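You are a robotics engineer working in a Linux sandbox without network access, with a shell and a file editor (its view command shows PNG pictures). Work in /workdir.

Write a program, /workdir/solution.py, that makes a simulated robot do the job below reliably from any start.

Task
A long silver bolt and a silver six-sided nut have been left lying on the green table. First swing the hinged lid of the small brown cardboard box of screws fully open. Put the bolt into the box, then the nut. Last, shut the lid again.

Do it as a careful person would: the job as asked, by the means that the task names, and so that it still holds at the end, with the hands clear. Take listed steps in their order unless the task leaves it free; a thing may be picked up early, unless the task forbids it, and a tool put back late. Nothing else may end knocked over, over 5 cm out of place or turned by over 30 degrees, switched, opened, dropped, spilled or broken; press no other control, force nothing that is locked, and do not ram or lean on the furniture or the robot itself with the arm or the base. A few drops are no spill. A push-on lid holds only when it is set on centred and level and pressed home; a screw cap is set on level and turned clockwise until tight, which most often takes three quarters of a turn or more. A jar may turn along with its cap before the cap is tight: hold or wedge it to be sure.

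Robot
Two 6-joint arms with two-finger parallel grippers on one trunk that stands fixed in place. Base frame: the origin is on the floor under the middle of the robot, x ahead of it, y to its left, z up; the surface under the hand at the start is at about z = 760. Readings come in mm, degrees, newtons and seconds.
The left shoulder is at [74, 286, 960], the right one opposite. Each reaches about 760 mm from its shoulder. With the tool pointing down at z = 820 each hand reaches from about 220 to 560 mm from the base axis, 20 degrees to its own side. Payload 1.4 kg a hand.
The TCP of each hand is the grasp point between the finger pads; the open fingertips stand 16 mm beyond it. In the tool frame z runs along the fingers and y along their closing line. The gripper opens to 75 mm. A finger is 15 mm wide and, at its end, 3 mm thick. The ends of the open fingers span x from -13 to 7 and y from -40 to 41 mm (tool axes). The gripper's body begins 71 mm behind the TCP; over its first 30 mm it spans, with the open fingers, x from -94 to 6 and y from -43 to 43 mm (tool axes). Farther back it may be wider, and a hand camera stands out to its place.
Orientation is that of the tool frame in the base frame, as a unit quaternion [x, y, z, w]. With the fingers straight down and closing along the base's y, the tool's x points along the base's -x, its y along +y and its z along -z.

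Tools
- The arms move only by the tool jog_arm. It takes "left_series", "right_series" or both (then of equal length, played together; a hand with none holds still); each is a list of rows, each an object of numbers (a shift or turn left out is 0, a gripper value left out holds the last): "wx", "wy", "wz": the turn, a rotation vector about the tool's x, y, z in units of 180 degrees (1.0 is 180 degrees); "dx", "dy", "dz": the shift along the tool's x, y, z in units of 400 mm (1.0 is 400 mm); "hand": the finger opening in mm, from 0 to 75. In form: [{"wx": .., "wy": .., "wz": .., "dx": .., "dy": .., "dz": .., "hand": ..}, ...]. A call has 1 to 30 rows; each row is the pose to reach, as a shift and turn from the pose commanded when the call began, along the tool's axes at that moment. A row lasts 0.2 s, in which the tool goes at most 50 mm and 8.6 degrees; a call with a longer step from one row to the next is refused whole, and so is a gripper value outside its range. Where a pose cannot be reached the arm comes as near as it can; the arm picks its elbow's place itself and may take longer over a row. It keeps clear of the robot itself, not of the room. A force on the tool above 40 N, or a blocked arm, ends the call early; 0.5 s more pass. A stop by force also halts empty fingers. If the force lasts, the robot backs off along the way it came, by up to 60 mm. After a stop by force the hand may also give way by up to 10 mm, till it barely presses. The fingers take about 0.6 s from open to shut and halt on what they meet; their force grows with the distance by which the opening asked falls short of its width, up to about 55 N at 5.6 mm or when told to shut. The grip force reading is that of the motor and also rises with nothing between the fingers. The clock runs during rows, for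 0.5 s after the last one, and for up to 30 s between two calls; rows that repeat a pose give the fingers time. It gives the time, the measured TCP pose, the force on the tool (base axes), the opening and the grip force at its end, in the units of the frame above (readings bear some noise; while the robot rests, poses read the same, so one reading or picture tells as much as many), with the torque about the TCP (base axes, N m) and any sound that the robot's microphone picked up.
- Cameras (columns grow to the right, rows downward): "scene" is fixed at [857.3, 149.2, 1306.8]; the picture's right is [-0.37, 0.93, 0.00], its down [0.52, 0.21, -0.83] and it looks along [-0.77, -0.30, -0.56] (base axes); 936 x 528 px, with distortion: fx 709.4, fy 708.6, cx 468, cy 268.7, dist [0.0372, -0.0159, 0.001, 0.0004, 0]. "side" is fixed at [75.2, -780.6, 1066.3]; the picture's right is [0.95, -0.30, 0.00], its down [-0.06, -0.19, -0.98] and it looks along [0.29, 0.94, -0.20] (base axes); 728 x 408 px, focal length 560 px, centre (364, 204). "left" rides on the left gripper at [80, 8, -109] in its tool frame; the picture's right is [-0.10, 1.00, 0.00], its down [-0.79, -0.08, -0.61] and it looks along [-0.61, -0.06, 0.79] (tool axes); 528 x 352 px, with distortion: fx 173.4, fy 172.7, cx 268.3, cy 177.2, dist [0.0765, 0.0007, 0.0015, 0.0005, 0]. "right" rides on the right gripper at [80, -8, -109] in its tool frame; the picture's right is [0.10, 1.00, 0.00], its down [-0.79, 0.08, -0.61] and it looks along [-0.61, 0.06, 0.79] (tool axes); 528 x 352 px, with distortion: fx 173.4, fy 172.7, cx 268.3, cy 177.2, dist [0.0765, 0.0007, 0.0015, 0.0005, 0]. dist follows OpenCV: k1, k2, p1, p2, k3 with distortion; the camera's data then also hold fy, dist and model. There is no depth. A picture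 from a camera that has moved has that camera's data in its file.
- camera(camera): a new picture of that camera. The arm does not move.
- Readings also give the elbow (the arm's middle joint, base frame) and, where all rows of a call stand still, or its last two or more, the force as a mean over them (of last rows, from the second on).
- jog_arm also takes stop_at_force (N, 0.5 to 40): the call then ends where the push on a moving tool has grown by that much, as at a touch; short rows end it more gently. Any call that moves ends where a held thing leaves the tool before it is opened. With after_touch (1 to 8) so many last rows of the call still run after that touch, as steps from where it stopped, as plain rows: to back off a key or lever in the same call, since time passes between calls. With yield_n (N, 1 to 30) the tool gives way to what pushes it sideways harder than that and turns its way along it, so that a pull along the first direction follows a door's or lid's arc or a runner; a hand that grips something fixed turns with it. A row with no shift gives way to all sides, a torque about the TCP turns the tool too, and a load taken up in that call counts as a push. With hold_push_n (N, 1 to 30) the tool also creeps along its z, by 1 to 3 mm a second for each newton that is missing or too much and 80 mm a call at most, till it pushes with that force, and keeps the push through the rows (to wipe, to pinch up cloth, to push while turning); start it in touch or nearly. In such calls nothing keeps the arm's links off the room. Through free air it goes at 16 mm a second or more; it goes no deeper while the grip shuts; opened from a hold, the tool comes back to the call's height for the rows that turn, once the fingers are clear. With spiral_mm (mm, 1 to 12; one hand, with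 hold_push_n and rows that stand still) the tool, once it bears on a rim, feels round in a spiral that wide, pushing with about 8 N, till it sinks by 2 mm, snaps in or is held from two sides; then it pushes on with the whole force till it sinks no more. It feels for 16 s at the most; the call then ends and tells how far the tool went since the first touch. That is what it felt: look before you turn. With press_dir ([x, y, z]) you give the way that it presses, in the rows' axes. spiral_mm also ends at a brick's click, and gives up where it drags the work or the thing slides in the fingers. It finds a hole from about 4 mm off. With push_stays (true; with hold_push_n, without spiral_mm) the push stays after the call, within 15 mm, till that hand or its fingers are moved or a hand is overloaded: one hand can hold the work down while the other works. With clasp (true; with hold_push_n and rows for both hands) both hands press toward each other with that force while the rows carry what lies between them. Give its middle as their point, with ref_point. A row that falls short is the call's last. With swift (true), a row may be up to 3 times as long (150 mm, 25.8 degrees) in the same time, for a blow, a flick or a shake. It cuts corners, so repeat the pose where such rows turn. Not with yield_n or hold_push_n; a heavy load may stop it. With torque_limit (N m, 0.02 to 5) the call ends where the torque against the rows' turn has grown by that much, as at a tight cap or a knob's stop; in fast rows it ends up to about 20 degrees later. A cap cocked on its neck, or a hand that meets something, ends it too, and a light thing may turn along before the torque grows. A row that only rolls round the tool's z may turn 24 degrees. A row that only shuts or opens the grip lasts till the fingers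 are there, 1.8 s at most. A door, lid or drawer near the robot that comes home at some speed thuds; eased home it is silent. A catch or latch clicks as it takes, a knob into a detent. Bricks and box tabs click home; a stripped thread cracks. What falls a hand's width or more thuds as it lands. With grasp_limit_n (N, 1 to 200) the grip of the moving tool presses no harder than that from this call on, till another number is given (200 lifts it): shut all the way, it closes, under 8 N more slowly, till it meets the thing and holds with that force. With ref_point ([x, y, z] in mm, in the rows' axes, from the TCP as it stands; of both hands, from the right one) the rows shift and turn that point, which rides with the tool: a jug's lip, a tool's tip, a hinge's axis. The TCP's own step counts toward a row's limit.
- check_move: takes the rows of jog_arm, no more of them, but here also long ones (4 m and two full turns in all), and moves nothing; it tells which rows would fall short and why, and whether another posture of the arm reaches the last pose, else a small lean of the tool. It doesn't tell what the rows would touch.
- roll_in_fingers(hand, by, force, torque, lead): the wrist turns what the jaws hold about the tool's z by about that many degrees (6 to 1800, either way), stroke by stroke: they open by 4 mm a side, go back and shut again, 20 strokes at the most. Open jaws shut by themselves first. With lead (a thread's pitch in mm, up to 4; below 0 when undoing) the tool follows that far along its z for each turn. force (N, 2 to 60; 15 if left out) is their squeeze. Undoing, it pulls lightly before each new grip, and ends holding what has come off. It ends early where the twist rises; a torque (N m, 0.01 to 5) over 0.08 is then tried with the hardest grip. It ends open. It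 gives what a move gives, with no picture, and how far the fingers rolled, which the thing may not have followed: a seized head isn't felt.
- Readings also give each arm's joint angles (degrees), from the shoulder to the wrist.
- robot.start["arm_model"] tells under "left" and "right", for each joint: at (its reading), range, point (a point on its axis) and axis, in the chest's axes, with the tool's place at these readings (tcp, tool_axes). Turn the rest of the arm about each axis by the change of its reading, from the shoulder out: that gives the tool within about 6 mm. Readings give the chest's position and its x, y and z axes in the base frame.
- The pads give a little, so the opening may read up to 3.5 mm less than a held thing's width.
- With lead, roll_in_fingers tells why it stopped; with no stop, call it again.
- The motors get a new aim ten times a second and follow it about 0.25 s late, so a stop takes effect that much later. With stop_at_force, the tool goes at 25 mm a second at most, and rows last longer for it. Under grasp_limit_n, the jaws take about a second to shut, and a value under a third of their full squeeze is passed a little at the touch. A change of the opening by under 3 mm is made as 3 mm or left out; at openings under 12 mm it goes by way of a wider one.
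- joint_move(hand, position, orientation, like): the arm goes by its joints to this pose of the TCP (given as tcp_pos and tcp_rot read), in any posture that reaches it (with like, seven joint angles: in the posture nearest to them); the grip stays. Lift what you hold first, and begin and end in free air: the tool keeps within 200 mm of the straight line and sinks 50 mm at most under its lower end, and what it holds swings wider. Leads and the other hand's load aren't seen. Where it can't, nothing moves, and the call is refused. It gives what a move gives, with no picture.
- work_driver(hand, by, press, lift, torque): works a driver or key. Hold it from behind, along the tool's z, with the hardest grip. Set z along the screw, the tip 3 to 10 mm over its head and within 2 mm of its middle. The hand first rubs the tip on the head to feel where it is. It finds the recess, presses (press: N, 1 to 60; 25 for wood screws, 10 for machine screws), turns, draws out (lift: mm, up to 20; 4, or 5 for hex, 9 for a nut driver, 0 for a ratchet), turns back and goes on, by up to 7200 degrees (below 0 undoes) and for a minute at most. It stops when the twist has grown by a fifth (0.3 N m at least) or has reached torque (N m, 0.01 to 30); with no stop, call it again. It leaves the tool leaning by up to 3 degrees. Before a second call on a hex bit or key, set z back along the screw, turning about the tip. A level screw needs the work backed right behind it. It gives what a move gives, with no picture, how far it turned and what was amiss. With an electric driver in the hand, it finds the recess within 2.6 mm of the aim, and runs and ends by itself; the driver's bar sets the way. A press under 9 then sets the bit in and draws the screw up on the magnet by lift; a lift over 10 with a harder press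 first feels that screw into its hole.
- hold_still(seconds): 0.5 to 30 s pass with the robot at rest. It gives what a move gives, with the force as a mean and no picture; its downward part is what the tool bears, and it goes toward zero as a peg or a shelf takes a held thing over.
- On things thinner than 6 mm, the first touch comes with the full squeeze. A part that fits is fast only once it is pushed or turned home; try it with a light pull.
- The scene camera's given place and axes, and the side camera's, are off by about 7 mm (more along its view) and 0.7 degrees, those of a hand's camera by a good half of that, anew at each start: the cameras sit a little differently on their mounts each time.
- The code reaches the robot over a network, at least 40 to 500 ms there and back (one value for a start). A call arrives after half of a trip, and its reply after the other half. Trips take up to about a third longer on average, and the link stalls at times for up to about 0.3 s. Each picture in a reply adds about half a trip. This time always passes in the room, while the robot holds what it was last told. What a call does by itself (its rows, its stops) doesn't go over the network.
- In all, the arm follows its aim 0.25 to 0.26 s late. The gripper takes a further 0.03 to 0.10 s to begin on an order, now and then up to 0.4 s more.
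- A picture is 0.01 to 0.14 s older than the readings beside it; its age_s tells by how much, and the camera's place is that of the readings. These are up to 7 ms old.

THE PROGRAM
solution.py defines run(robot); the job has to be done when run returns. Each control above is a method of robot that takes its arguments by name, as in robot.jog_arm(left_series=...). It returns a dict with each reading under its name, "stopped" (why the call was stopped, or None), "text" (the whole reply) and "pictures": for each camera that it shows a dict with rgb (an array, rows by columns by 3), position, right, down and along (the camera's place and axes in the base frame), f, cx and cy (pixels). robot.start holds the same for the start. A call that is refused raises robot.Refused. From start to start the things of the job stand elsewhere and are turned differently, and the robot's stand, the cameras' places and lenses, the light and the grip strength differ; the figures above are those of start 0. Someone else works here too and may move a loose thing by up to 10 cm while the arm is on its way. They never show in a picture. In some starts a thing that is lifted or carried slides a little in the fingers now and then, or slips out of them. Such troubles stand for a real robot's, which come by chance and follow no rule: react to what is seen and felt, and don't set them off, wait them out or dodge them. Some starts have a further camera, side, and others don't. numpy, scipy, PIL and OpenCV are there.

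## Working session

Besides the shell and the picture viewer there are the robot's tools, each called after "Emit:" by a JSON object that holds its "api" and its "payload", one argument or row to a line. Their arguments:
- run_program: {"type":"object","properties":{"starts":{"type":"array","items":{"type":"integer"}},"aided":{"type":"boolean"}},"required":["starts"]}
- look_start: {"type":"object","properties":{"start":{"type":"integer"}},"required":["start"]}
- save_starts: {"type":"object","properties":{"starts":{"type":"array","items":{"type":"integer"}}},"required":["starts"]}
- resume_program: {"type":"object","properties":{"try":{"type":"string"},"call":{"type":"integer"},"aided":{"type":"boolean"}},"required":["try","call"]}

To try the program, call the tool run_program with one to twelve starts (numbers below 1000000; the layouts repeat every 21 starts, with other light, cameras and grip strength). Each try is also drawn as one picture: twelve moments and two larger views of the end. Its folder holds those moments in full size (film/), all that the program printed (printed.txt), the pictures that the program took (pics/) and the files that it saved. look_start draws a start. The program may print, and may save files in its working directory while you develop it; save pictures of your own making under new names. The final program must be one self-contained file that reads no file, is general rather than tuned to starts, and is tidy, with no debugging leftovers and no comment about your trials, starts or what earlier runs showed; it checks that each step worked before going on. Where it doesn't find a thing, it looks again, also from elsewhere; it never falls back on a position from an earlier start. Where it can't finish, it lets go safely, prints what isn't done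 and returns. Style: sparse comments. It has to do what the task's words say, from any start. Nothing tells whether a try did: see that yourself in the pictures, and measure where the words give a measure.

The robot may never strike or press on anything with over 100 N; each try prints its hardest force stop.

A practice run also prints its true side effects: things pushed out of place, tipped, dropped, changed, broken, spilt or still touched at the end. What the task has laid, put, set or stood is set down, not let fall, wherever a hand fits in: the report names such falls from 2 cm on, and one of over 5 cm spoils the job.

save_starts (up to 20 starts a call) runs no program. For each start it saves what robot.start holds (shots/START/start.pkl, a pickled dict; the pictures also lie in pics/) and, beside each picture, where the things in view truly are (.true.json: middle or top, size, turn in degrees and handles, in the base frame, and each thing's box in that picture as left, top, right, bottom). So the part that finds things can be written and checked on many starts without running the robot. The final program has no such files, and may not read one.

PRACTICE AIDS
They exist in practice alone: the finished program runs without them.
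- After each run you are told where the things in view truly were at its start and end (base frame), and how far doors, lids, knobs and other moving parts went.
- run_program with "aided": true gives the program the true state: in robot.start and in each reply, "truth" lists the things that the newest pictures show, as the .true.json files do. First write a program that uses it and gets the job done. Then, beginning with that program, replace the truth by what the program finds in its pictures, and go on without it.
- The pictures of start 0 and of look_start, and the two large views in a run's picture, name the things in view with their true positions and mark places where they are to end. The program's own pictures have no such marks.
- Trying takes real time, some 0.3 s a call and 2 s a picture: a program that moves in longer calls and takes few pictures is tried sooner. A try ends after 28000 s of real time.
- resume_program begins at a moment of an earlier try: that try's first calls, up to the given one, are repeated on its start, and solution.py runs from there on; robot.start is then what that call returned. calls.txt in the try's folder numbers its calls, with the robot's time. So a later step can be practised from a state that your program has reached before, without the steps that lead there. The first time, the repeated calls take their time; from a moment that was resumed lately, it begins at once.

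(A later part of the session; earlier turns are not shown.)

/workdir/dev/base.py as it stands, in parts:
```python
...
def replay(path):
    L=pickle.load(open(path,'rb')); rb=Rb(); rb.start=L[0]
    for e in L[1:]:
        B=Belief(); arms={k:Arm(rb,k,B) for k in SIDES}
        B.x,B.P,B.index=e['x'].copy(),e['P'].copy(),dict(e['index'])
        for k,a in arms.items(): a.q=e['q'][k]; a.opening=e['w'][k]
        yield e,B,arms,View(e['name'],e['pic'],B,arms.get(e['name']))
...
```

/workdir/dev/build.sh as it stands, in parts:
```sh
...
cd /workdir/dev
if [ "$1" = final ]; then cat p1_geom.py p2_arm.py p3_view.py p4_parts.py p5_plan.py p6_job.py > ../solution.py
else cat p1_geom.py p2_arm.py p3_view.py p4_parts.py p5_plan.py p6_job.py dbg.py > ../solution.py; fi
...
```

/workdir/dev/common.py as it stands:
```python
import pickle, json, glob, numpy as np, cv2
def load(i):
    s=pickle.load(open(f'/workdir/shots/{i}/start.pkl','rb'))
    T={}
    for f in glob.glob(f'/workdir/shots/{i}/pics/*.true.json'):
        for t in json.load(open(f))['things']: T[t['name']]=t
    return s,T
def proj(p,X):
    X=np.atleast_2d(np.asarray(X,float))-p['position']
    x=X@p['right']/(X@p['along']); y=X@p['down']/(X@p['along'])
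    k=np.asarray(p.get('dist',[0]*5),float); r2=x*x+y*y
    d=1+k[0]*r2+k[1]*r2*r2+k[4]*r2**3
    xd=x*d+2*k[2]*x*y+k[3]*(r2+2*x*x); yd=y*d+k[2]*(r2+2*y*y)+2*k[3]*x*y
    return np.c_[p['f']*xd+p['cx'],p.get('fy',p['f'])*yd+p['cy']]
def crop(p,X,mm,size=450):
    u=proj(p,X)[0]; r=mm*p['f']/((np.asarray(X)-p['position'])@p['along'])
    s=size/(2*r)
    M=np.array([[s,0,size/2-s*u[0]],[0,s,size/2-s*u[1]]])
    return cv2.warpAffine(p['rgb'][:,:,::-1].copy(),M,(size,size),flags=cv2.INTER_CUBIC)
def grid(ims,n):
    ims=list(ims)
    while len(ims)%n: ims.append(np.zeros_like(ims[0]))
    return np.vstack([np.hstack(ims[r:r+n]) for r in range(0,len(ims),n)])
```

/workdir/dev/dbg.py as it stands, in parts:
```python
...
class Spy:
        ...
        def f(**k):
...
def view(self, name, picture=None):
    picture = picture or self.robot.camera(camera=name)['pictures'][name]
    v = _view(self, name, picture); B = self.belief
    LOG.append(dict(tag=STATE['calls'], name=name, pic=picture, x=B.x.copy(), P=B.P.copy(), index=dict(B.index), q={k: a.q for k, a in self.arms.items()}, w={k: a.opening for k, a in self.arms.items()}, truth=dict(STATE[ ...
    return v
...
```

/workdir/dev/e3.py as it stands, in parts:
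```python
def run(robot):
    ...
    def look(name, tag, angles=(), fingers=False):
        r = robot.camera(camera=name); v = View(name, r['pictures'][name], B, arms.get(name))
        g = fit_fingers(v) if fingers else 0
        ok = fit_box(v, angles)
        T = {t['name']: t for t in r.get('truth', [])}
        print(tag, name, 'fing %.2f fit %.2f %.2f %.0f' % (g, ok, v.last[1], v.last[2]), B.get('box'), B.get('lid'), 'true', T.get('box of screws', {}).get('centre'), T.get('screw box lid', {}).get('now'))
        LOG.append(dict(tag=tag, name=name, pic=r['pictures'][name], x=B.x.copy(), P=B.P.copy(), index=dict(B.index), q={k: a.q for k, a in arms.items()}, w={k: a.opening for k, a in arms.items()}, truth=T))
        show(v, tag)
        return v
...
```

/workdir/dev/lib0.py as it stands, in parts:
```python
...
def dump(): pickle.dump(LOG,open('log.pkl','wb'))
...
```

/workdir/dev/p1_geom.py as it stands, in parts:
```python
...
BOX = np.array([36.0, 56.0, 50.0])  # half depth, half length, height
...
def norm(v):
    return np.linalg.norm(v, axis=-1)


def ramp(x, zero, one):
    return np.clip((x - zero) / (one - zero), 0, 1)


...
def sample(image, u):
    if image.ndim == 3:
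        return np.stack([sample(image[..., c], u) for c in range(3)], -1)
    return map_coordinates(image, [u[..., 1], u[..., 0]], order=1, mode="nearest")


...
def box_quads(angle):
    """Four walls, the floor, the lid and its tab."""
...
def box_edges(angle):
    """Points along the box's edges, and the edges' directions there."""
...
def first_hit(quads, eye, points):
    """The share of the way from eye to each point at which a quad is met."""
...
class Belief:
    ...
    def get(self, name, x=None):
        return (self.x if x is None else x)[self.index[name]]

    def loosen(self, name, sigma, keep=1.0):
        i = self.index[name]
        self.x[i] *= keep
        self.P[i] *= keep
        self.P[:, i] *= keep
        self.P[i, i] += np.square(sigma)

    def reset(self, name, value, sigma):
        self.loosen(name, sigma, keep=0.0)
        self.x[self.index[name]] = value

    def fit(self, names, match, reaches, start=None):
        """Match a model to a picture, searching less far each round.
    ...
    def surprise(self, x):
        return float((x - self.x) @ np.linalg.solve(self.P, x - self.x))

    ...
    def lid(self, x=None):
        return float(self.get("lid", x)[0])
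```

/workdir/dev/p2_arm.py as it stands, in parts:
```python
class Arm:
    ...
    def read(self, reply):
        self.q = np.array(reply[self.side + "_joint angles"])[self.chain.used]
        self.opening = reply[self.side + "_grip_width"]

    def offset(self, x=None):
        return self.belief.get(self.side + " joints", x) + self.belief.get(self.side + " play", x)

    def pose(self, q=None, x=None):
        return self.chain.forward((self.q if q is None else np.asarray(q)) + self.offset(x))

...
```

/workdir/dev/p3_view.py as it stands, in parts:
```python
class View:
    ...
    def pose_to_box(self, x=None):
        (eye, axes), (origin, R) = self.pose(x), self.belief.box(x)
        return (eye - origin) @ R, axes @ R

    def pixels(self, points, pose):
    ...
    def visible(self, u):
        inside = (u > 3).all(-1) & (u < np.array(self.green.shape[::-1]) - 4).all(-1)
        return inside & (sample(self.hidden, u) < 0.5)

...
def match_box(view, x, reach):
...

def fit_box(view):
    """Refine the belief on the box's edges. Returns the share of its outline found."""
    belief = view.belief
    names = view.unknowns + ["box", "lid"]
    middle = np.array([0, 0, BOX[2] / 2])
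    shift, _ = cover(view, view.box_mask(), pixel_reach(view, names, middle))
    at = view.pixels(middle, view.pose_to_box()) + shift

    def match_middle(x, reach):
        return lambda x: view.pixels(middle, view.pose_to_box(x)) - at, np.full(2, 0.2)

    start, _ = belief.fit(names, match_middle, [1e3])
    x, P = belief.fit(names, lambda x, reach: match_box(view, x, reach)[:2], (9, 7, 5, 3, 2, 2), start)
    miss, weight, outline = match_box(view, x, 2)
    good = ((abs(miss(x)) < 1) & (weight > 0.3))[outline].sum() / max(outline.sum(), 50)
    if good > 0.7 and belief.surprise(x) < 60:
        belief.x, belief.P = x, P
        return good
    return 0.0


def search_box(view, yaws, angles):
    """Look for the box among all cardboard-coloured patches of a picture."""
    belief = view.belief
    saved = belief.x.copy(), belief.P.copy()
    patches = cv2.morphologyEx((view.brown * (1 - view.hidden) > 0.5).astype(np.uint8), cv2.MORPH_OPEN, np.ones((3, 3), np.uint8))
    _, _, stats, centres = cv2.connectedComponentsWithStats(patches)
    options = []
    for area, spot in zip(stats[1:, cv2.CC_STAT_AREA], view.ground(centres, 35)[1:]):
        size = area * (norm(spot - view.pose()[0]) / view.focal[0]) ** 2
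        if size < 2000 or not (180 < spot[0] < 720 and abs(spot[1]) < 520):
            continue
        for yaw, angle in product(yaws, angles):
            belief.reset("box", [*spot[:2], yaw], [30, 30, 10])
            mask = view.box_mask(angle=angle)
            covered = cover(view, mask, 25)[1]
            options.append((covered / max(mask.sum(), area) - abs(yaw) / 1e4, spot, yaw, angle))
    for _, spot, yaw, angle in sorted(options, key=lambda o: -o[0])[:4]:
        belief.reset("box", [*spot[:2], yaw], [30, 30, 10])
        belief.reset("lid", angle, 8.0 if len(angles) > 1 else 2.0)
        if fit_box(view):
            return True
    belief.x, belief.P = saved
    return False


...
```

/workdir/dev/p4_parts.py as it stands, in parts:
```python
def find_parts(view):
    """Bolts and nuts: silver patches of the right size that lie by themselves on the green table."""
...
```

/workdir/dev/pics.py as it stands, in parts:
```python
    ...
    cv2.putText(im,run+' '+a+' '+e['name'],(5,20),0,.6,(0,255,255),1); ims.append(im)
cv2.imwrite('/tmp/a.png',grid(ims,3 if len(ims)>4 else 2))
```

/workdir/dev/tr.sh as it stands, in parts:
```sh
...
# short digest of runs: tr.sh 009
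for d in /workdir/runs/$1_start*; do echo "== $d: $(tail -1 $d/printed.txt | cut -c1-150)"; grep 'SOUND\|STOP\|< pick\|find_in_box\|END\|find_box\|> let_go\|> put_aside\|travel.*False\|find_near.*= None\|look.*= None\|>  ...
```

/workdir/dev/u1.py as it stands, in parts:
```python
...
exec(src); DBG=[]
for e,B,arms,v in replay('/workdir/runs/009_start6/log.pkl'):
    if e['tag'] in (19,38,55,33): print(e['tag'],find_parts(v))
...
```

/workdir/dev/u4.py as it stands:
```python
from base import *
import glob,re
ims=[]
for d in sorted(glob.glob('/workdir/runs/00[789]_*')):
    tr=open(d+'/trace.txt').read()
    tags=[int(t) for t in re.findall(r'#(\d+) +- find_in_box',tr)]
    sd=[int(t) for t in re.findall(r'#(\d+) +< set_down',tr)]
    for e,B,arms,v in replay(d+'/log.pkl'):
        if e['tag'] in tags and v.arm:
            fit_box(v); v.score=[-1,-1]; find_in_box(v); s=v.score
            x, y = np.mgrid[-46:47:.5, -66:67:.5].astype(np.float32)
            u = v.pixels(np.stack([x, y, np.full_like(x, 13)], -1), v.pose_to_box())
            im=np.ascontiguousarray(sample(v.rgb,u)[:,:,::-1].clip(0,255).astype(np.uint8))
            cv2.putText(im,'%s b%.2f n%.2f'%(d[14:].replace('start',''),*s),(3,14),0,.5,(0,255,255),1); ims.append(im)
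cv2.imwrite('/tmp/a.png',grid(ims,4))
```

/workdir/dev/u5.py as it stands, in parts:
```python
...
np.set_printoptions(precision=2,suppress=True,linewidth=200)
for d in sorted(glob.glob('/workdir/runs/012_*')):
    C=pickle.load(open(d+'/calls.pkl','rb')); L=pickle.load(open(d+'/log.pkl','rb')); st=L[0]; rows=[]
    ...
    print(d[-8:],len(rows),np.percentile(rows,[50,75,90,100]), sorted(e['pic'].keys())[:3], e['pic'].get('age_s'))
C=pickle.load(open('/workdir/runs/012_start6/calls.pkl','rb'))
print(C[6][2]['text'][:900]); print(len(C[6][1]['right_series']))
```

Emit:
{"api": "run_program", "payload": {
  "starts": [6,26],
  "aided": true
}}

```text
start 6: the program ran to its end; ended at 39 s after 27 calls; force stops 0; side effects: none; picture: runs/013_start6/film.png
truly, at the start (base frame, mm): screw box lid middle [429.0, 0.0, 811.0], turned to -0.0 degrees (shut 0.0, open 115.0); spare bolt middle [511.0, 43.0, 769.0], turned -77.0 degrees; spare nut middle [467.0, -284.0, 764.0], turned -41.0 degrees; gauge zero key middle [569.0, -200.0, 921.0], slid to -0.0 (shut 0.0, open 2.0); box of screws middle [430.0, 0.0, 785.0], turned -90.0 degrees; orange gauge lifter middle [588.0, -175.0, 828.0], slid to -0.0 (shut 0.0, open 20.0); small steel-top scale tare button middle [564.0, -80.0, 779.0], slid to -0.0 (shut 0.0, open 2.0); thickness gauge middle [625.0, -200.0, 855.0], turned -90.0 degrees; small steel-top scale middle [650.0, -25.0, 769.0], turned -90.0 degrees
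truly, at the end (base frame, mm): screw box lid middle [429.0, 0.0, 811.0], turned to -0.0 degrees (shut 0.0, open 115.0); spare bolt middle [511.0, 43.0, 769.0], turned -77.0 degrees; spare nut middle [467.0, -284.0, 764.0], turned -41.0 degrees; gauge zero key middle [569.0, -200.0, 921.0], slid to -0.0 (shut 0.0, open 2.0); box of screws middle [430.0, 0.0, 785.0], turned -90.0 degrees; orange gauge lifter middle [588.0, -175.0, 828.0], slid to -0.0 (shut 0.0, open 20.0); small steel-top scale tare button middle [564.0, -80.0, 779.0], slid to -0.0 (shut 0.0, open 2.0); thickness gauge middle [625.0, -200.0, 855.0], turned -90.0 degrees; small steel-top scale middle [650.0, -25.0, 769.0], turned -90.0 degrees; tester power switch middle [687.0, -328.0, 801.0], turned to 22.0 degrees (shut -22.0, open 22.0); lot card middle [585.0, 460.0, 760.0], turned -97.0 degrees; blue tester clamp middle [664.0, -411.0, 816.0], turned to 61.9 degrees (shut 0.0, open 62.0); insulating tape strip middle [552.0, 565.0, 763.0], turned -90.0 degrees; tape liner plate middle [563.0, 588.0, 761.0], turned -90.0 degrees; insulating tape strip middle [552.0, 611.0, 763.0], turned -90.0 degrees; cell tray middle [705.0, 225.0, 766.0], turned -90.0 degrees
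truly, parts that move: screw box lid turns from 0 (shut) to 115 (open) degrees: -0 at the start, -0 to -0 on the way, -0 at the end; gauge zero key slides from 0 (shut) to 2 (open) mm: -0 at the start, -0 to -0 on the way, -0 at the end; orange gauge lifter slides from 0 (shut) to 20 (open) mm: -0 at the start, -0 to -0 on the way, -0 at the end; small steel-top scale tare button slides from 0 (shut) to 2 (open) mm: -0 at the start, -0 to -0 on the way, -0 at the end; blue tester clamp turns from 0 (shut) to 62 (open) degrees: 61.9 at the start, 61.9 to 61.9 on the way, 61.9 at the end; tester power switch turns from -22 (shut) to 22 (open) degrees: 22 at the start, 22 to 22 on the way, 22 at the end; cell tabs turns from 0 (shut) to 20 (open) degrees: -0 at the start, -0 to -0 on the way, -0 at the end
35 [-1.3 -0.4 -0. ] [-0.8 -0.1  0.5] [-0.4  0.1  0.9] [-0.5  0.1  0.3] [-0.5  0.1  0.3] [-0.02, 0.08, -0.06, -0.02, -0.0, -0.06]
35 [-21.9 -19.2 -13.5] [-22.5 -18.5 -13.5] [-22.5 -18.5 -13.5] [-22.5 -18.5 -13.5] [-22.5 -18.5 -13.5] [0.03, 0.4, -0.66, 1.79, -0.08, -0.1]
10 [-21.9 -17.6 -11. ] [-21.8 -17.5 -10.1] [-21.8 -17.5 -10.1] [-21.9 -17.6 -11. ] [-21.9 -17.6 -11. ] [0.03, 0.31, -0.56, 2.19, 0.02, -0.1]
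10 [-24.9 -20.5 -15.9] [-24.5 -20.3 -15.8] [-24.5 -20.3 -15.8] [-24.6 -20.3 -15.8] [-24.3 -20.  -15.4] [0.13, -0.19, -0.56, 2.34, 0.02, -0.1]
35 [-0.8  0.3 -0.6] [-0.8  0.3 -0.6] [-0.8  0.3 -0.6] [-0.8  0.3 -0.6] [-0.8  0.3 -0.6] [0.03, -0.1, -0.03, -0.06, 0.3, 0.11]
Done: the bolt and the nut are in the box, and its lid is shut.

start 26: the program ran to its end; ended at 46 s after 27 calls; force stops 0; side effects: none; picture: runs/013_start26/film.png
truly, at the start (base frame, mm): screw box lid middle [429.0, 50.0, 811.0], turned to -0.0 degrees (shut 0.0, open 115.0); spare bolt middle [405.0, 154.0, 769.0], turned -53.0 degrees; box of screws top [430.0, 50.0, 761.0], turned -90.0 degrees; spare nut middle [330.0, -108.0, 764.0], turned -55.0 degrees; box of screws middle [430.0, 50.0, 785.0], turned -90.0 degrees; gauge zero key middle [569.0, -150.0, 921.0], slid to -0.0 (shut 0.0, open 2.0); orange gauge lifter middle [588.0, -125.0, 828.0], slid to -0.0 (shut 0.0, open 20.0); small steel-top scale tare button middle [564.0, -30.0, 779.0], slid to -0.0 (shut 0.0, open 2.0); thickness gauge middle [625.0, -150.0, 855.0], turned -90.0 degrees; small steel-top scale middle [650.0, 25.0, 769.0], turned -90.0 degrees
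truly, at the end (base frame, mm): screw box lid middle [429.0, 50.0, 811.0], turned to -0.0 degrees (shut 0.0, open 115.0); spare bolt middle [405.0, 154.0, 769.0], turned -53.0 degrees; box of screws top [430.0, 50.0, 761.0], turned -90.0 degrees; spare nut middle [330.0, -108.0, 764.0], turned -55.0 degrees; gauge zero key middle [569.0, -150.0, 921.0], slid to -0.0 (shut 0.0, open 2.0); orange gauge lifter middle [588.0, -125.0, 828.0], slid to -0.0 (shut 0.0, open 20.0); box of screws middle [430.0, 50.0, 785.0], turned -90.0 degrees; small steel-top scale tare button middle [564.0, -30.0, 779.0], slid to -0.0 (shut 0.0, open 2.0); thickness gauge middle [625.0, -150.0, 855.0], turned -90.0 degrees; small steel-top scale middle [650.0, 25.0, 769.0], turned -90.0 degrees; blue tester clamp middle [664.0, -361.0, 816.0], turned to 61.9 degrees (shut 0.0, open 62.0); lot card middle [585.0, 510.0, 760.0], turned -97.0 degrees; insulating tape strip middle [552.0, 615.0, 763.0], turned -90.0 degrees; cell tray middle [705.0, 275.0, 766.0], turned -90.0 degrees
truly, parts that move: screw box lid turns from 0 (shut) to 115 (open) degrees: -0 at the start, -0 to -0 on the way, -0 at the end; gauge zero key slides from 0 (shut) to 2 (open) mm: -0 at the start, -0 to -0 on the way, -0 at the end; orange gauge lifter slides from 0 (shut) to 20 (open) mm: -0 at the start, -0 to -0 on the way, -0 at the end; small steel-top scale tare button slides from 0 (shut) to 2 (open) mm: -0 at the start, -0 to -0 on the way, -0 at the end; blue tester clamp turns from 0 (shut) to 62 (open) degrees: 61.9 at the start, 61.9 to 61.9 on the way, 61.9 at the end
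35 [ 0.1  0.3 -0.3] [ 0.1  0.3 -0.3] [ 0.1  0.3 -0.3] [ 0.1  0.3 -0.3] [0.5 0.5 0. ] [-0.02, -0.56, 0.82, -0.56, -0.1, -0.07]
35 [-25.8 -23.8 -13.3] [-26.4 -23.1 -13.3] [-26.1 -22.8 -12.8] [-26.1 -22.8 -12.8] [-26.1 -22.8 -12.8] [0.23, -0.73, 1.42, -0.86, 0.13, 0.2]
10 [-22.5 -16.4  -6.4] [-23.  -15.6  -6.4] [-23.  -15.6  -6.4] [-23.3 -15.9  -6.8] [-23.3 -15.9  -6.8] [0.07, -1.51, 2.4, -1.18, 0.13, -0.25]
10 [-25.1 -22.6 -19.8] [-25.3 -21.7 -19.3] [-25.3 -21.7 -19.3] [-25.3 -21.7 -19.3] [-25.3 -21.7 -19.3] [0.07, -0.53, 1.6, -0.73, -0.15, -0.25]
35 [-4.  -0.3 -2.6] [-4.  -0.4 -2.6] [-4.5 -0.6 -3. ] [-4.5 -0.6 -3. ] [-4.5 -0.6 -3. ] [-0.17, -0.06, 0.13, -0.03, -0.05, 0.07]
Done: the bolt and the nut are in the box, and its lid is shut.
```

```bash
cd /workdir/dev; cat > u6.py <<'EOF'
from base import *
import sys
ims=[]
def draw(v,im,col):
    p,_=box_edges(v.belief.lid()); u=v.pixels(p,v.pose_to_box())
    for a in u: cv2.circle(im,tuple(int(x) for x in (a+.5)*1.5),1,col,-1)
for run,tags in (('012_start6',(8,11)),('009_start6',(8,))):
  for e,B,arms,v in replay(f'/workdir/runs/{run}/log.pkl'):
    if e['tag'] in tags:
        im=cv2.resize(e['pic']['rgb'][:,:,::-1],None,fx=1.5,fy=1.5); draw(v,im,(255,0,0))
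        print(run,e['tag'],v.q,v.arm.offset(),B.get(v.name+' camera'),[s.centre for s in find_parts(v)], e['truth']['spare bolt']['centre'])
        print(fit_box(v),v.arm.offset(),B.get(v.name+' camera'),B.get('box'),[s.centre for s in find_parts(v)]); draw(v,im,(0,0,255)); ims.append(im[:330,250:])
    if e['tag']>max(tags): break
cv2.imwrite('/tmp/a.png',grid(ims,3))
EOF
python u6.py
```

```text
012_start6 8 [ 38.5  62.2  41.6  58.4  81.2 -58.3] [1.3 0.8 0.6 1.8 0.4 0.8] [ 3.5 -1.1 -1.3 -0.1  0.1  0.1] [array([491.8,  57. , 760. ])] [511.0, 43.0, 769.0]
0.0 [1.3 0.8 0.6 1.8 0.4 0.8] [ 3.5 -1.1 -1.3 -0.1  0.1  0.1] [416.2   1.    0.1] [array([491.8,  57. , 760. ])]
012_start6 11 [ 39.9  64.1  34.4  63.3  80.5 -60.3] [1.3 0.9 0.7 1.8 0.4 0.8] [ 3.5 -1.1 -1.3 -0.1  0.1  0.2] [array([492.9,  60.6, 760. ])] [511.0, 43.0, 769.0]
0.9172413793103448 [ 0.1  0.3  1.4  3.2  0.3 -0.9] [ 3.7 -1.1 -1.3 -0.1  0.   0.1] [415.    1.    0.2] [array([494.5,  45.5, 760. ])]
009_start6 8 [ 38.5  62.5  40.2  58.8  81.3 -58.3] [1.3 0.8 0.7 1.7 0.4 0.8] [ 3.5 -1.2 -1.3 -0.1  0.1  0.1] [array([492.8,  57.7, 760. ])] [511.0, 43.0, 769.0]
0.9473684210526315 [-0.1  0.   1.6  2.9 -0.  -0.6] [ 3.7 -1.2 -1.2 -0.  -0.   0. ] [415.    0.7   0.2] [array([494.7,  45.3, 760. ])]
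```

View /tmp/a.png

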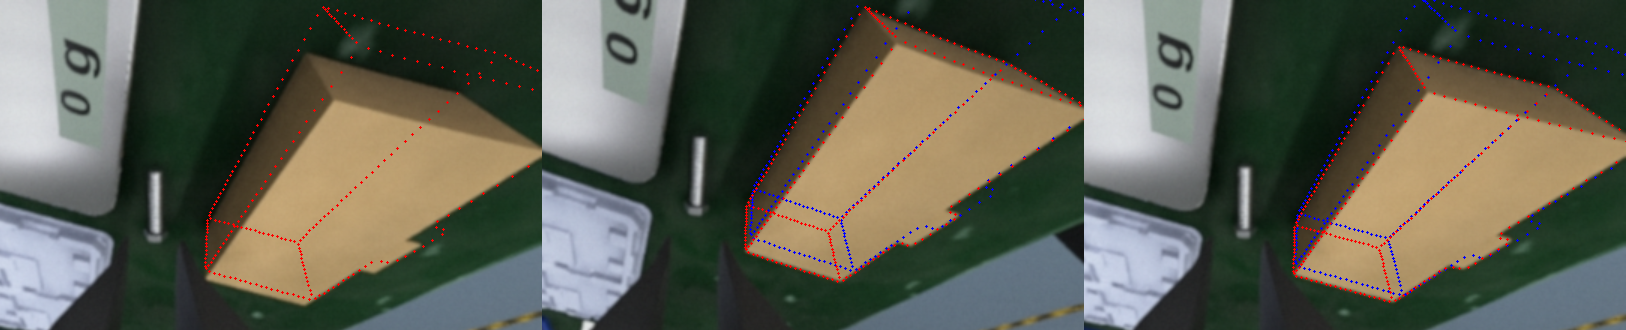

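```bash
cd /workdir/dev; python - <<'EOF'
def cut(f,a,b,new):
    s=open(f).read(); i=s.index(a); j=s.index(b,i) if b else len(s); open(f,'w').write(s[:i]+new+s[j:])
cut('p3_view.py','    start, _ = belief.fit(names, match_middle','\n\ndef search_box','''    def match_outline(x, reach):
        miss, weight, outline = match_box(view, x, reach)
        return miss, weight * outline * 4 / reach

    start, _ = belief.fit(names, match_middle, [1e3])
    best = 0.7, None
    for coarse in ((), (40, 30, 20, 14)) if view.arm else ((),):
        if coarse:
            start, _ = belief.fit(names, match_outline, coarse, start)
        x, P = belief.fit(names, lambda x, reach: match_box(view, x, reach)[:2], (9, 7, 5, 3, 2, 2), start)
        miss, weight, outline = match_box(view, x, 2)
        good = ((abs(miss(x)) < 1) & (weight > 0.3))[outline].sum() / max(outline.sum(), 50)
        if good > best[0] and belief.surprise(x) < 60:
            best = good, (x, P)
        if best[0] > 0.9:
            break
    if best[1] is None:
        return 0.0
    belief.x, belief.P = best[1]
    return best[0]
''')
EOF
cat > u7.py <<'EOF'
from base import *
import glob,re
new=fit_box; src=open('bak/p3_view.py').read(); exec(src[src.index('def fit_box'):src.index('def search_box')]); old=fit_box
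res=[]; ims=[]
for d in sorted(glob.glob('/workdir/runs/012_*')+glob.glob('/workdir/runs/009_*')):
    for e,B,arms,v in replay(d+'/log.pkl'):
        if not v.arm or e['tag']>130: continue
        true=e['truth'].get('screw box lid',{}).get('now')
        if true is None: continue
        B.loosen('box',[1,1,.5]); B.reset('lid',true,2.)
        n=match_box(v,B.x,2)[2].sum()
        if n<50: continue
        x0,P0=B.x.copy(),B.P.copy(); a=old(v); pa=v.pose_to_box()[0]; B.x,B.P=x0.copy(),P0.copy(); b=new(v); pb=v.pose_to_box()[0]
        res.append((a,b))
        if a<b-.02 or b<.8: print(d[-9:],e['tag'],n,'%.2f %.2f'%(a,b),pb-pa,'lid',true)
res=np.array(res); print(len(res),(res>0).sum(0),(res>.8).sum(0),(res>.9).sum(0))
EOF
python u7.py | tail -40; sed -i "s/runs\/00\[789\]_\*/runs\/012_*/; s/grid(ims,4)/grid(ims[-18:],6)/" u4.py; python u4.py
```

```text
9_start12 8 128 0.80 0.80 [0. 0. 0.] lid -0.0
9_start12 31 176 0.78 0.78 [0. 0. 0.] lid 116.0
9_start16 60 138 0.75 0.76 [-0. -0.  0.] lid 114.4
9_start19 18 130 0.82 0.87 [ 0.7  0.1 -0.4] lid 102.7
9_start19 21 174 0.78 0.78 [0. 0. 0.] lid 102.8
9_start19 26 132 0.79 0.79 [0. 0. 0.] lid 117.6
9_start19 29 174 0.80 0.80 [0. 0. 0.] lid 117.7
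9_start19 71 77 0.70 0.70 [0. 0. 0.] lid 117.8
09_start6 89 131 0.78 0.78 [0. 0. 0.] lid 103.4
09_start6 110 132 0.77 0.77 [0. 0. 0.] lid -0.0
09_start8 21 118 0.79 0.81 [-0.4 -0.   0.2] lid 103.9
09_start8 26 107 0.78 0.78 [0. 0. 0.] lid 113.9
2_start12 17 138 0.89 0.97 [-0.5 -0.3 -0.3] lid 50.1
2_start12 29 176 0.79 0.79 [0. 0. 0.] lid 114.4
2_start12 67 69 0.00 0.87 [ 0.1 -5.6 -1.7] lid 114.5
2_start12 83 66 0.00 0.85 [ 0.3 -4.8 -1.9] lid 114.5
2_start12 99 69 0.00 0.87 [ 0.2 -5.  -2.6] lid 114.5
2_start12 107 69 0.00 0.86 [ 0.4 -4.4 -2.6] lid 114.5
2_start12 115 69 0.00 0.85 [-0.3 -3.9 -2.9] lid 114.5
2_start12 123 71 0.00 0.85 [ 0.5 -3.8 -3. ] lid 114.5
2_start31 8 127 0.75 0.75 [0. 0. 0.] lid -0.0
2_start31 12 125 0.00 0.00 [0. 0. 0.] lid -0.0
2_start31 16 129 0.89 0.96 [-0.7  0.2 -0.2] lid 50.4
2_start34 19 126 0.80 0.80 [0. 0. 0.] lid 101.6
2_start36 8 130 0.74 0.74 [0. 0. 0.] lid -0.0
2_start36 19 131 0.74 0.74 [-0.  0.  0.] lid 100.4
2_start38 55 107 0.79 0.79 [-0.1  0.2  0.1] lid 113.8
2_start38 58 175 0.76 0.76 [0. 0. 0.] lid 113.8
2_start38 80 174 0.77 0.77 [0. 0. 0.] lid 113.8
2_start38 107 174 0.79 0.79 [0. 0. 0.] lid 113.8
2_start39 8 127 0.70 0.70 [0. 0. 0.] lid -0.0
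2_start39 13 122 0.00 0.89 [13.9  4.7  2.6] lid -0.0
2_start39 73 82 0.79 0.91 [ 0.5 -0.4 -1.3] lid 115.4
2_start39 78 75 0.87 0.95 [ 0.6 -0.7 -2.2] lid 115.4
2_start39 99 197 0.77 0.77 [0. 0. 0.] lid 115.4
12_start6 8 126 0.00 0.95 [  6.2 -12.3   3. ] lid -0.0
12_start6 11 94 0.00 0.90 [  5.8 -12.9   2.4] lid -0.0
12_start6 17 79 0.70 0.89 [ 1.6 -2.7  0.8] lid -0.0
12_start6 22 62 0.00 0.00 [0. 0. 0.] lid -0.0
402 [390 400] [363 376] [246 253]
```

View /tmp/a.png

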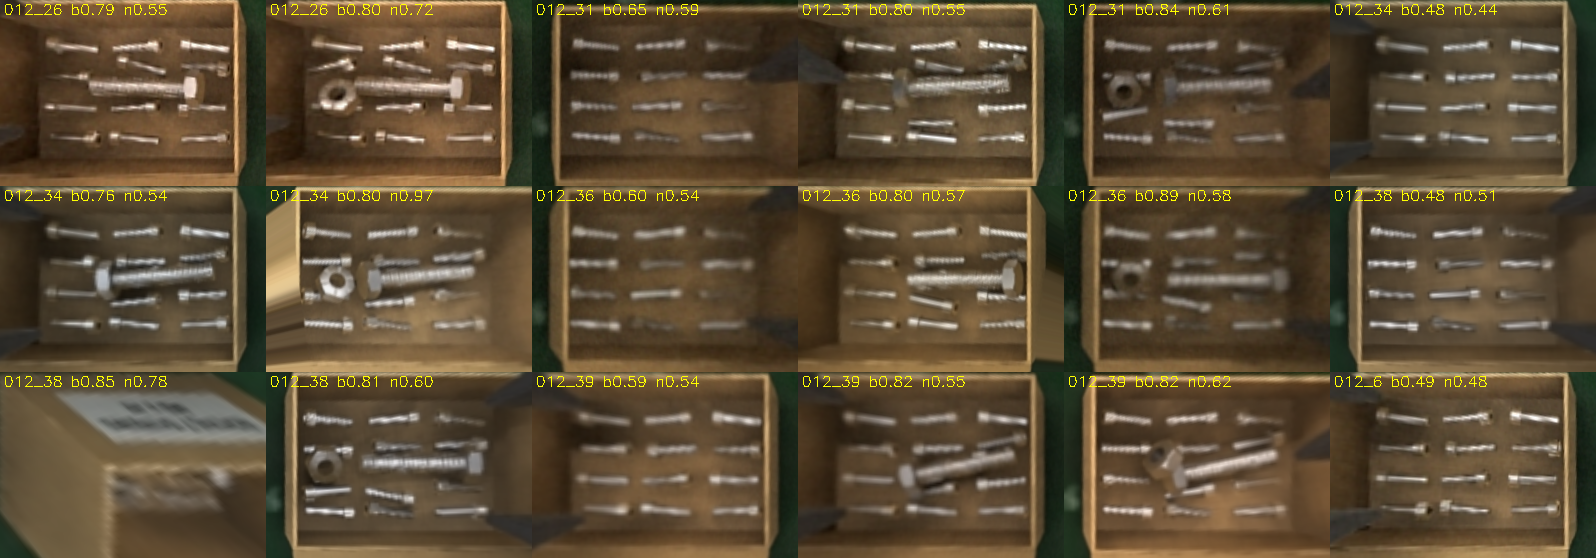

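```bash
cd /workdir/dev; cat > u8.py <<'EOF'
from base import *
import glob,re,os
if not os.path.exists('/tmp/inbox.pkl'):
  D=[]
  for d in sorted(glob.glob('/workdir/runs/012_*')+glob.glob('/workdir/runs/00[789]_*')):
    tr=open(d+'/trace.txt').read(); tags=[int(t) for t in re.findall(r'#(\d+) +- find_in_box',tr)]
    for e,B,arms,v in replay(d+'/log.pkl'):
        if e['tag'] in tags and v.arm and abs(v.pose_to_box()[0][0])<50:
            fit_box(v); x, y = np.mgrid[-46:47, -66:67].astype(np.float32)
            u = v.pixels(np.stack([x, y, np.full_like(x, 13)], -1), v.pose_to_box())
            floor = (abs(x) < BOX[0] - 1) & (abs(y) < BOX[1] - 1) & v.visible(u)
            T=e['truth']; lab=[bool((abs(np.array(T[n]['centre'])-T['box of screws']['centre'])[:2]<BOX[:2]).all()) for n in('spare bolt','spare nut')]
            D.append((d[-11:],sample(v.rgb,u),floor,lab))
  pickle.dump(D,open('/tmp/inbox.pkl','wb'))
D=pickle.load(open('/tmp/inbox.pkl','rb'))
x, y = np.mgrid[-46:47, -66:67].astype(np.float32)
def scores(silver,ring=6,wt=.3):
    def match(solid, empty,wt=.3): return cv2.filter2D(silver, -1, solid / solid.sum() - wt * empty / empty.sum())
    z=np.mgrid[-30:31, -30:31].T @ [1j, 1]; headings = np.exp(1j * np.radians(np.arange(0, 180, 5)))
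    frames = [(abs((z / h).real), abs((z / h).imag)) for h in headings]
    score = np.array([match((s < 24) & (t < 3.5), (s < 20) & (abs(t - 8) < 1.5)) for s, t in frames]); b=score.max()
    k, i, j = np.unravel_index(score.argmax(), score.shape); o = (x - x[i, j] + 1j * (y - y[i, j])) / headings[k]
    silver[(abs(o.real) < 33) & (abs(o.imag) < 7)] = 0
    return b,match(abs(abs(z) - ring) < 1.3, abs(z) < 2.5,wt).max()
for lo,hi in((.1,.3),(.15,.4),(.2,.5),(.3,.6)):
  for mode in('br','bg'):
    R=[]
    for n,rgb,floor,lab in D:
        s=cv2.GaussianBlur(rgb,(0,0),.8)+4; c=s[...,2]/s[...,0 if mode=='br' else 1]
        dim,bright=np.percentile(c[floor],[30,97])
        R.append(scores((ramp((c-dim)/(bright-dim),lo,hi)*floor).astype(np.float32)))
    R=np.array(R); L=np.array([d[3] for d in D]); f=lambda a:' '.join('%d'%(100*v) for v in a)
    print(lo,hi,mode,'bolt neg',f(np.sort(R[~L[:,0],0])[-3:]),'pos',f(np.sort(R[L[:,0],0])[:3]),'| nut neg',f(np.sort(R[~L[:,1],1])[-4:]),'pos',f(np.sort(R[L[:,1],1])))
EOF
python u8.py; sed -i "s/(('012_start6',(8,11)),('009_start6',(8,)))/(('012_start39',(8,13)),('012_start31',(12,)))/; s/im\[:330,250:\]/im[:400,130:660]/" u6.py; python u6.py | cut -c1-120
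```

```text
0.1 0.3 br bolt neg 82 84 84 pos 82 83 83 | nut neg 76 77 78 78 pos 60 61 72 77 79 79 81 85 86 92 99
0.1 0.3 bg bolt neg 83 86 86 pos 82 83 83 | nut neg 76 76 77 79 pos 62 62 74 77 79 80 82 86 88 92 99
0.15 0.4 br bolt neg 77 79 80 pos 81 83 83 | nut neg 74 74 75 77 pos 57 59 67 75 76 77 78 80 82 96 100
0.15 0.4 bg bolt neg 79 82 82 pos 81 82 83 | nut neg 75 76 77 79 pos 57 60 71 75 77 77 78 81 82 96 99
0.2 0.5 br bolt neg 72 74 74 pos 82 82 82 | nut neg 70 72 73 74 pos 55 61 62 72 73 74 79 81 86 98 100
0.2 0.5 bg bolt neg 74 77 77 pos 82 82 82 | nut neg 73 74 74 77 pos 56 58 66 73 74 74 80 81 86 98 100
0.3 0.6 br bolt neg 66 67 68 pos 80 81 81 | nut neg 65 68 69 70 pos 54 54 60 63 67 76 80 85 92 98 100
0.3 0.6 bg bolt neg 68 70 70 pos 81 82 82 | nut neg 68 69 71 72 pos 54 59 60 65 69 78 78 86 92 98 100
012_start39 8 [ 61.5  34.  114.8  -3.5 135.8 -38.7] [ 1.6  1.   0.   0.8  1.2 -1.9] [ 0.2 -1.7 -1.5 -0.2  0.1  0.2] [arr
0.9416666666666667 [-0.5  0.6  0.4  1.9  0.  -4.2] [ 0.2 -1.4 -1.2 -0.1  0.1  0.4] [421.    5.9   0.2] [array([318.9,  9
012_start39 13 [ 60.   35.  113.7  -4.4 135.  -41.3] [ 1.6  1.   0.   0.8  1.2 -1.9] [ 0.2 -1.7 -1.5 -0.2  0.1  0.2] [] 
0.8916666666666667 [-0.2  0.8  0.3  1.9  0.1 -4.2] [ 0.2 -1.4 -1.2 -0.2  0.   0.3] [421.6   5.2   0.2] []
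012_start31 12 [ 61.8  35.6 113.7  -4.6 137.6 -43.4] [-0.2  0.7 -0.2 -0.1 -1.5 -0.3] [-2.9 -1.5  4.   0.1 -0.   0.1] [] 
0.9047619047619048 [ 0.   0.6 -0.1 -0.3 -1.3 -0.6] [-2.9 -1.6  4.   0.1 -0.   0.1] [427.8  -1.5  -0. ] []
```

View /tmp/a.png

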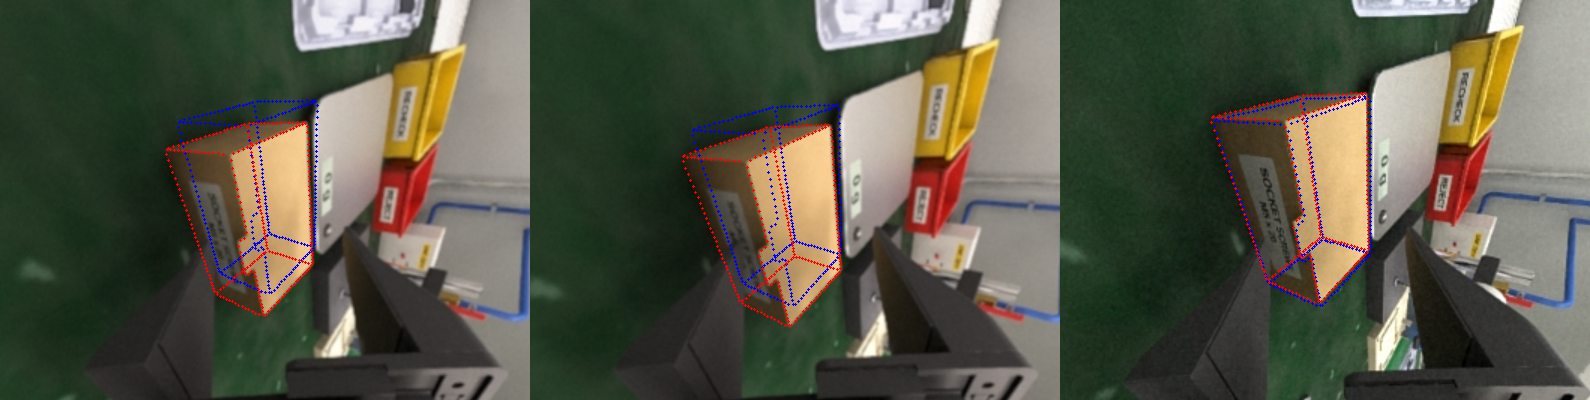

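```bash
cd /workdir/dev; cat > u9.py <<'EOF'
from base import *
ims=[]
for run,tags in (('012_start31',(12,)),('012_start36',(8,)),('012_start38',(58,))):
  for e,B,arms,v in replay(f'/workdir/runs/{run}/log.pkl'):
    if e['tag'] in tags:
        B.loosen('box',[1,1,.5]); x0,P0=B.x.copy(),B.P.copy()
        for a in ((0.5,0.0) if B.lid()<5 else (B.lid(),)):
            B.x,B.P=x0.copy(),P0.copy(); B.reset('lid',a,2.); print(run,a,fit_box(v),B.lid())
        x=B.x; pose=v.pose_to_box(); quads=box_quads(B.lid()); p,dr=box_edges(B.lid()); sh=first_hit(quads,pose[0],p)>1-2.5/norm(p-pose[0]); u=v.pixels(p[sh],pose)
        miss,w,o=match_box(v,x,2); ok=(abs(miss(x))<1)&(w>.3)
        im=cv2.resize((v.rgb[:,:,::-1]*1.5).clip(0,255).astype(np.uint8),None,fx=2.5,fy=2.5); c=u.mean(0)*2.5
        for a,oo,k in zip(u,o,ok):
            if oo: cv2.circle(im,tuple(int(x) for x in (a+.5)*2.5),2,(0,255,0) if k else (0,0,255),-1)
        ims.append(cv2.getRectSubPix(im,(520,620),tuple(map(float,c))))
    if e['tag']>max(tags): break
cv2.imwrite('/tmp/a.png',grid(ims,3))
EOF
python u9.py
```

```text
012_start31 0.5 0.0 0.5
012_start31 0.0 0.0 0.0
012_start36 0.5 0.7461538461538462 -0.3759859366993754
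012_start36 0.0 0.7384615384615385 -0.4132359161694862
012_start38 113.78016492752607 0.764367816091954 113.54509382294961
```

View /tmp/a.png

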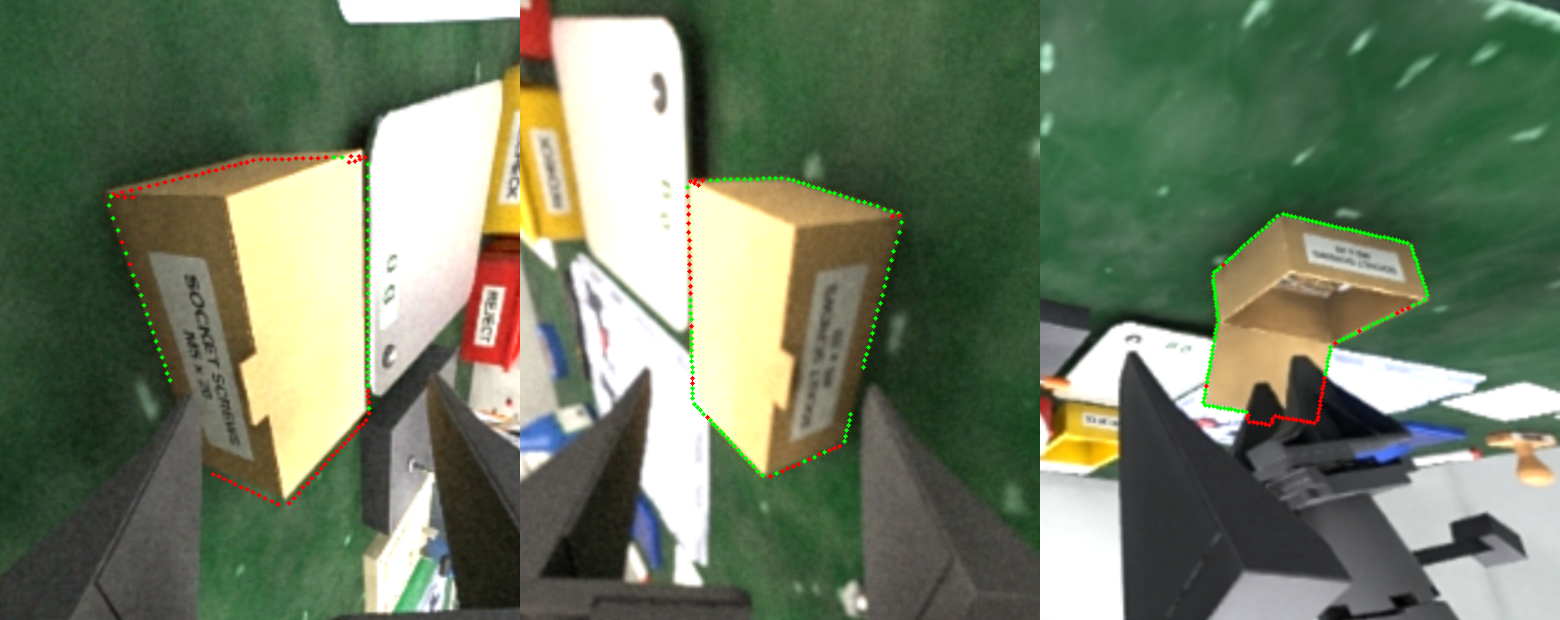

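```bash
cd /workdir/dev; sed -i 's/good = ((abs(miss(x)) < 1) \& (weight > 0.3))/good = ((abs(miss(x)) < (1.5 if view.arm else 1.0)) \& (weight > 0.3))/' p3_view.py; python u7.py | awk '$5<0.8 || NF<9' | tail -14; cat >> u8.py <<'EOF'
print()
z=np.mgrid[-12:13, -12:13].T @ [1j, 1]
for lo,hi in((.1,.4),(.2,.5),(0,1)):
 for ring in (5.5,6.5):
  for hole in (0,.5,1):
    R=[]
    for n,rgb,floor,lab in D:
        s=cv2.GaussianBlur(rgb,(0,0),.8)+4; c=s[...,2]/s[...,0]
        dim,bright=np.percentile(c[floor],[30,97]); silver=(ramp((c-dim)/(bright-dim),lo,hi)*floor).astype(np.float32)
        K=[(abs(z-ring*np.exp(1j*a))<2).astype(np.float32) for a in np.radians(np.arange(0,360,30))]; H=(abs(z)<2.5).astype(np.float32)
        S=np.sort([cv2.filter2D(silver,-1,k/k.sum()) for k in K],0)
        R.append((S[:3].mean(0)-hole*cv2.filter2D(silver,-1,H/H.sum())).max())
    R=np.array(R); print(lo,hi,ring,hole,'| nut neg',f(np.sort(R[~L[:,1]])[-4:]),'pos',f(np.sort(R[L[:,1]])))
EOF
python u8.py | tail -18
```

```text
9_start19 21 174 0.78 0.79 [0. 0. 0.] lid 102.8
9_start19 71 77 0.70 0.73 [0. 0. 0.] lid 117.8
2_start36 19 131 0.74 0.77 [-0.  0.  0.] lid 100.4
12_start6 22 62 0.00 0.73 [ 4.8 -8.8  2.5] lid -0.0
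402 [390 402] [363 394] [246 370]
0.1 0.4 5.5 0 | nut neg 99 100 100 100 pos 94 95 97 99 99 99 100 100 100 100 100
0.1 0.4 5.5 0.5 | nut neg 56 57 66 68 pos 44 47 50 51 52 52 57 68 91 91 99
0.1 0.4 5.5 1 | nut neg 33 35 45 53 pos 9 22 24 26 29 30 36 48 83 88 99
0.1 0.4 6.5 0 | nut neg 97 97 97 99 pos 87 89 92 97 99 99 100 100 100 100 100
0.1 0.4 6.5 0.5 | nut neg 60 61 62 65 pos 41 48 49 50 51 53 62 68 81 88 99
0.1 0.4 6.5 1 | nut neg 32 46 47 62 pos 8 24 27 35 36 36 38 49 71 79 99
0.2 0.5 5.5 0 | nut neg 95 98 99 100 pos 81 82 84 90 95 98 98 99 100 100 100
0.2 0.5 5.5 0.5 | nut neg 50 56 58 72 pos 34 40 49 50 50 57 60 77 80 95 98
0.2 0.5 5.5 1 | nut neg 29 38 46 53 pos 7 17 17 18 26 28 46 54 80 94 98
0.2 0.5 6.5 0 | nut neg 89 90 92 94 pos 72 77 78 86 92 92 98 100 100 100 100
0.2 0.5 6.5 0.5 | nut neg 51 55 56 64 pos 38 43 46 47 48 54 57 69 76 92 100
0.2 0.5 6.5 1 | nut neg 33 37 39 56 pos 10 24 24 25 30 38 48 53 60 86 100
0 1 5.5 0 | nut neg 68 69 70 80 pos 46 51 58 66 70 73 74 75 80 82 83
0 1 5.5 0.5 | nut neg 39 40 41 45 pos 23 26 28 33 39 42 44 47 65 65 82
0 1 5.5 1 | nut neg 20 25 26 33 pos 7 15 15 18 20 21 28 39 49 59 81
0 1 6.5 0 | nut neg 60 61 65 72 pos 48 53 56 60 64 65 74 75 75 81 85
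0 1 6.5 0.5 | nut neg 36 37 39 40 pos 22 28 29 32 34 39 40 45 62 65 84
0 1 6.5 1 | nut neg 18 27 31 34 pos 6 16 17 18 20 21 31 32 44 58 83
```

```bash
cd /workdir/dev; cat > u10.py <<'EOF'
import pickle,glob,numpy as np
for d in sorted(glob.glob('/workdir/runs/012_*3[1-9]')+['/workdir/runs/012_start26']):
    C=pickle.load(open(d+'/calls.pkl','rb'))
    i=max(i for i,(n,k,r) in enumerate(C) if n=='jog_arm' and len(list(k.values())[0])==30 and abs(list(k.values())[0][-1]['dz'])<.06)
    s=list(C[i][1])[0][:-7]
    print(d[-2:],[(len(C[j][1][s+'_series']),C[j][2][s+'_tcp_pos'][2],C[j][2].get('heard')) for j in (i-1,i,i+1)], round(400*np.linalg.norm([C[i][1][s+'_series'][-1][a] for a in('dx','dy','dz')]),1), round(C[i][2]['t']-C[i-1][2]['t'],1))
EOF
python u10.py
```

```text
26 [(6, 818.5, None), (30, 813.7, 'thud'), (3, 850.0, None)] 7.3 6.8
31 [(5, 825.0, None), (30, 818.4, None), (3, 859.3, None)] 8.3 6.8
34 [(6, 821.6, None), (30, 813.9, 'thud'), (3, 853.9, None)] 10.7 6.8
36 [(6, 829.7, None), (30, 825.2, 'thud'), (3, 865.1, None)] 6.9 6.8
38 [(6, 822.4, None), (30, 814.5, 'thud'), (3, 855.3, None)] 10.5 6.9
39 [(6, 827.9, None), (30, 818.9, 'thud'), (3, 859.1, None)] 11.1 6.6
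```

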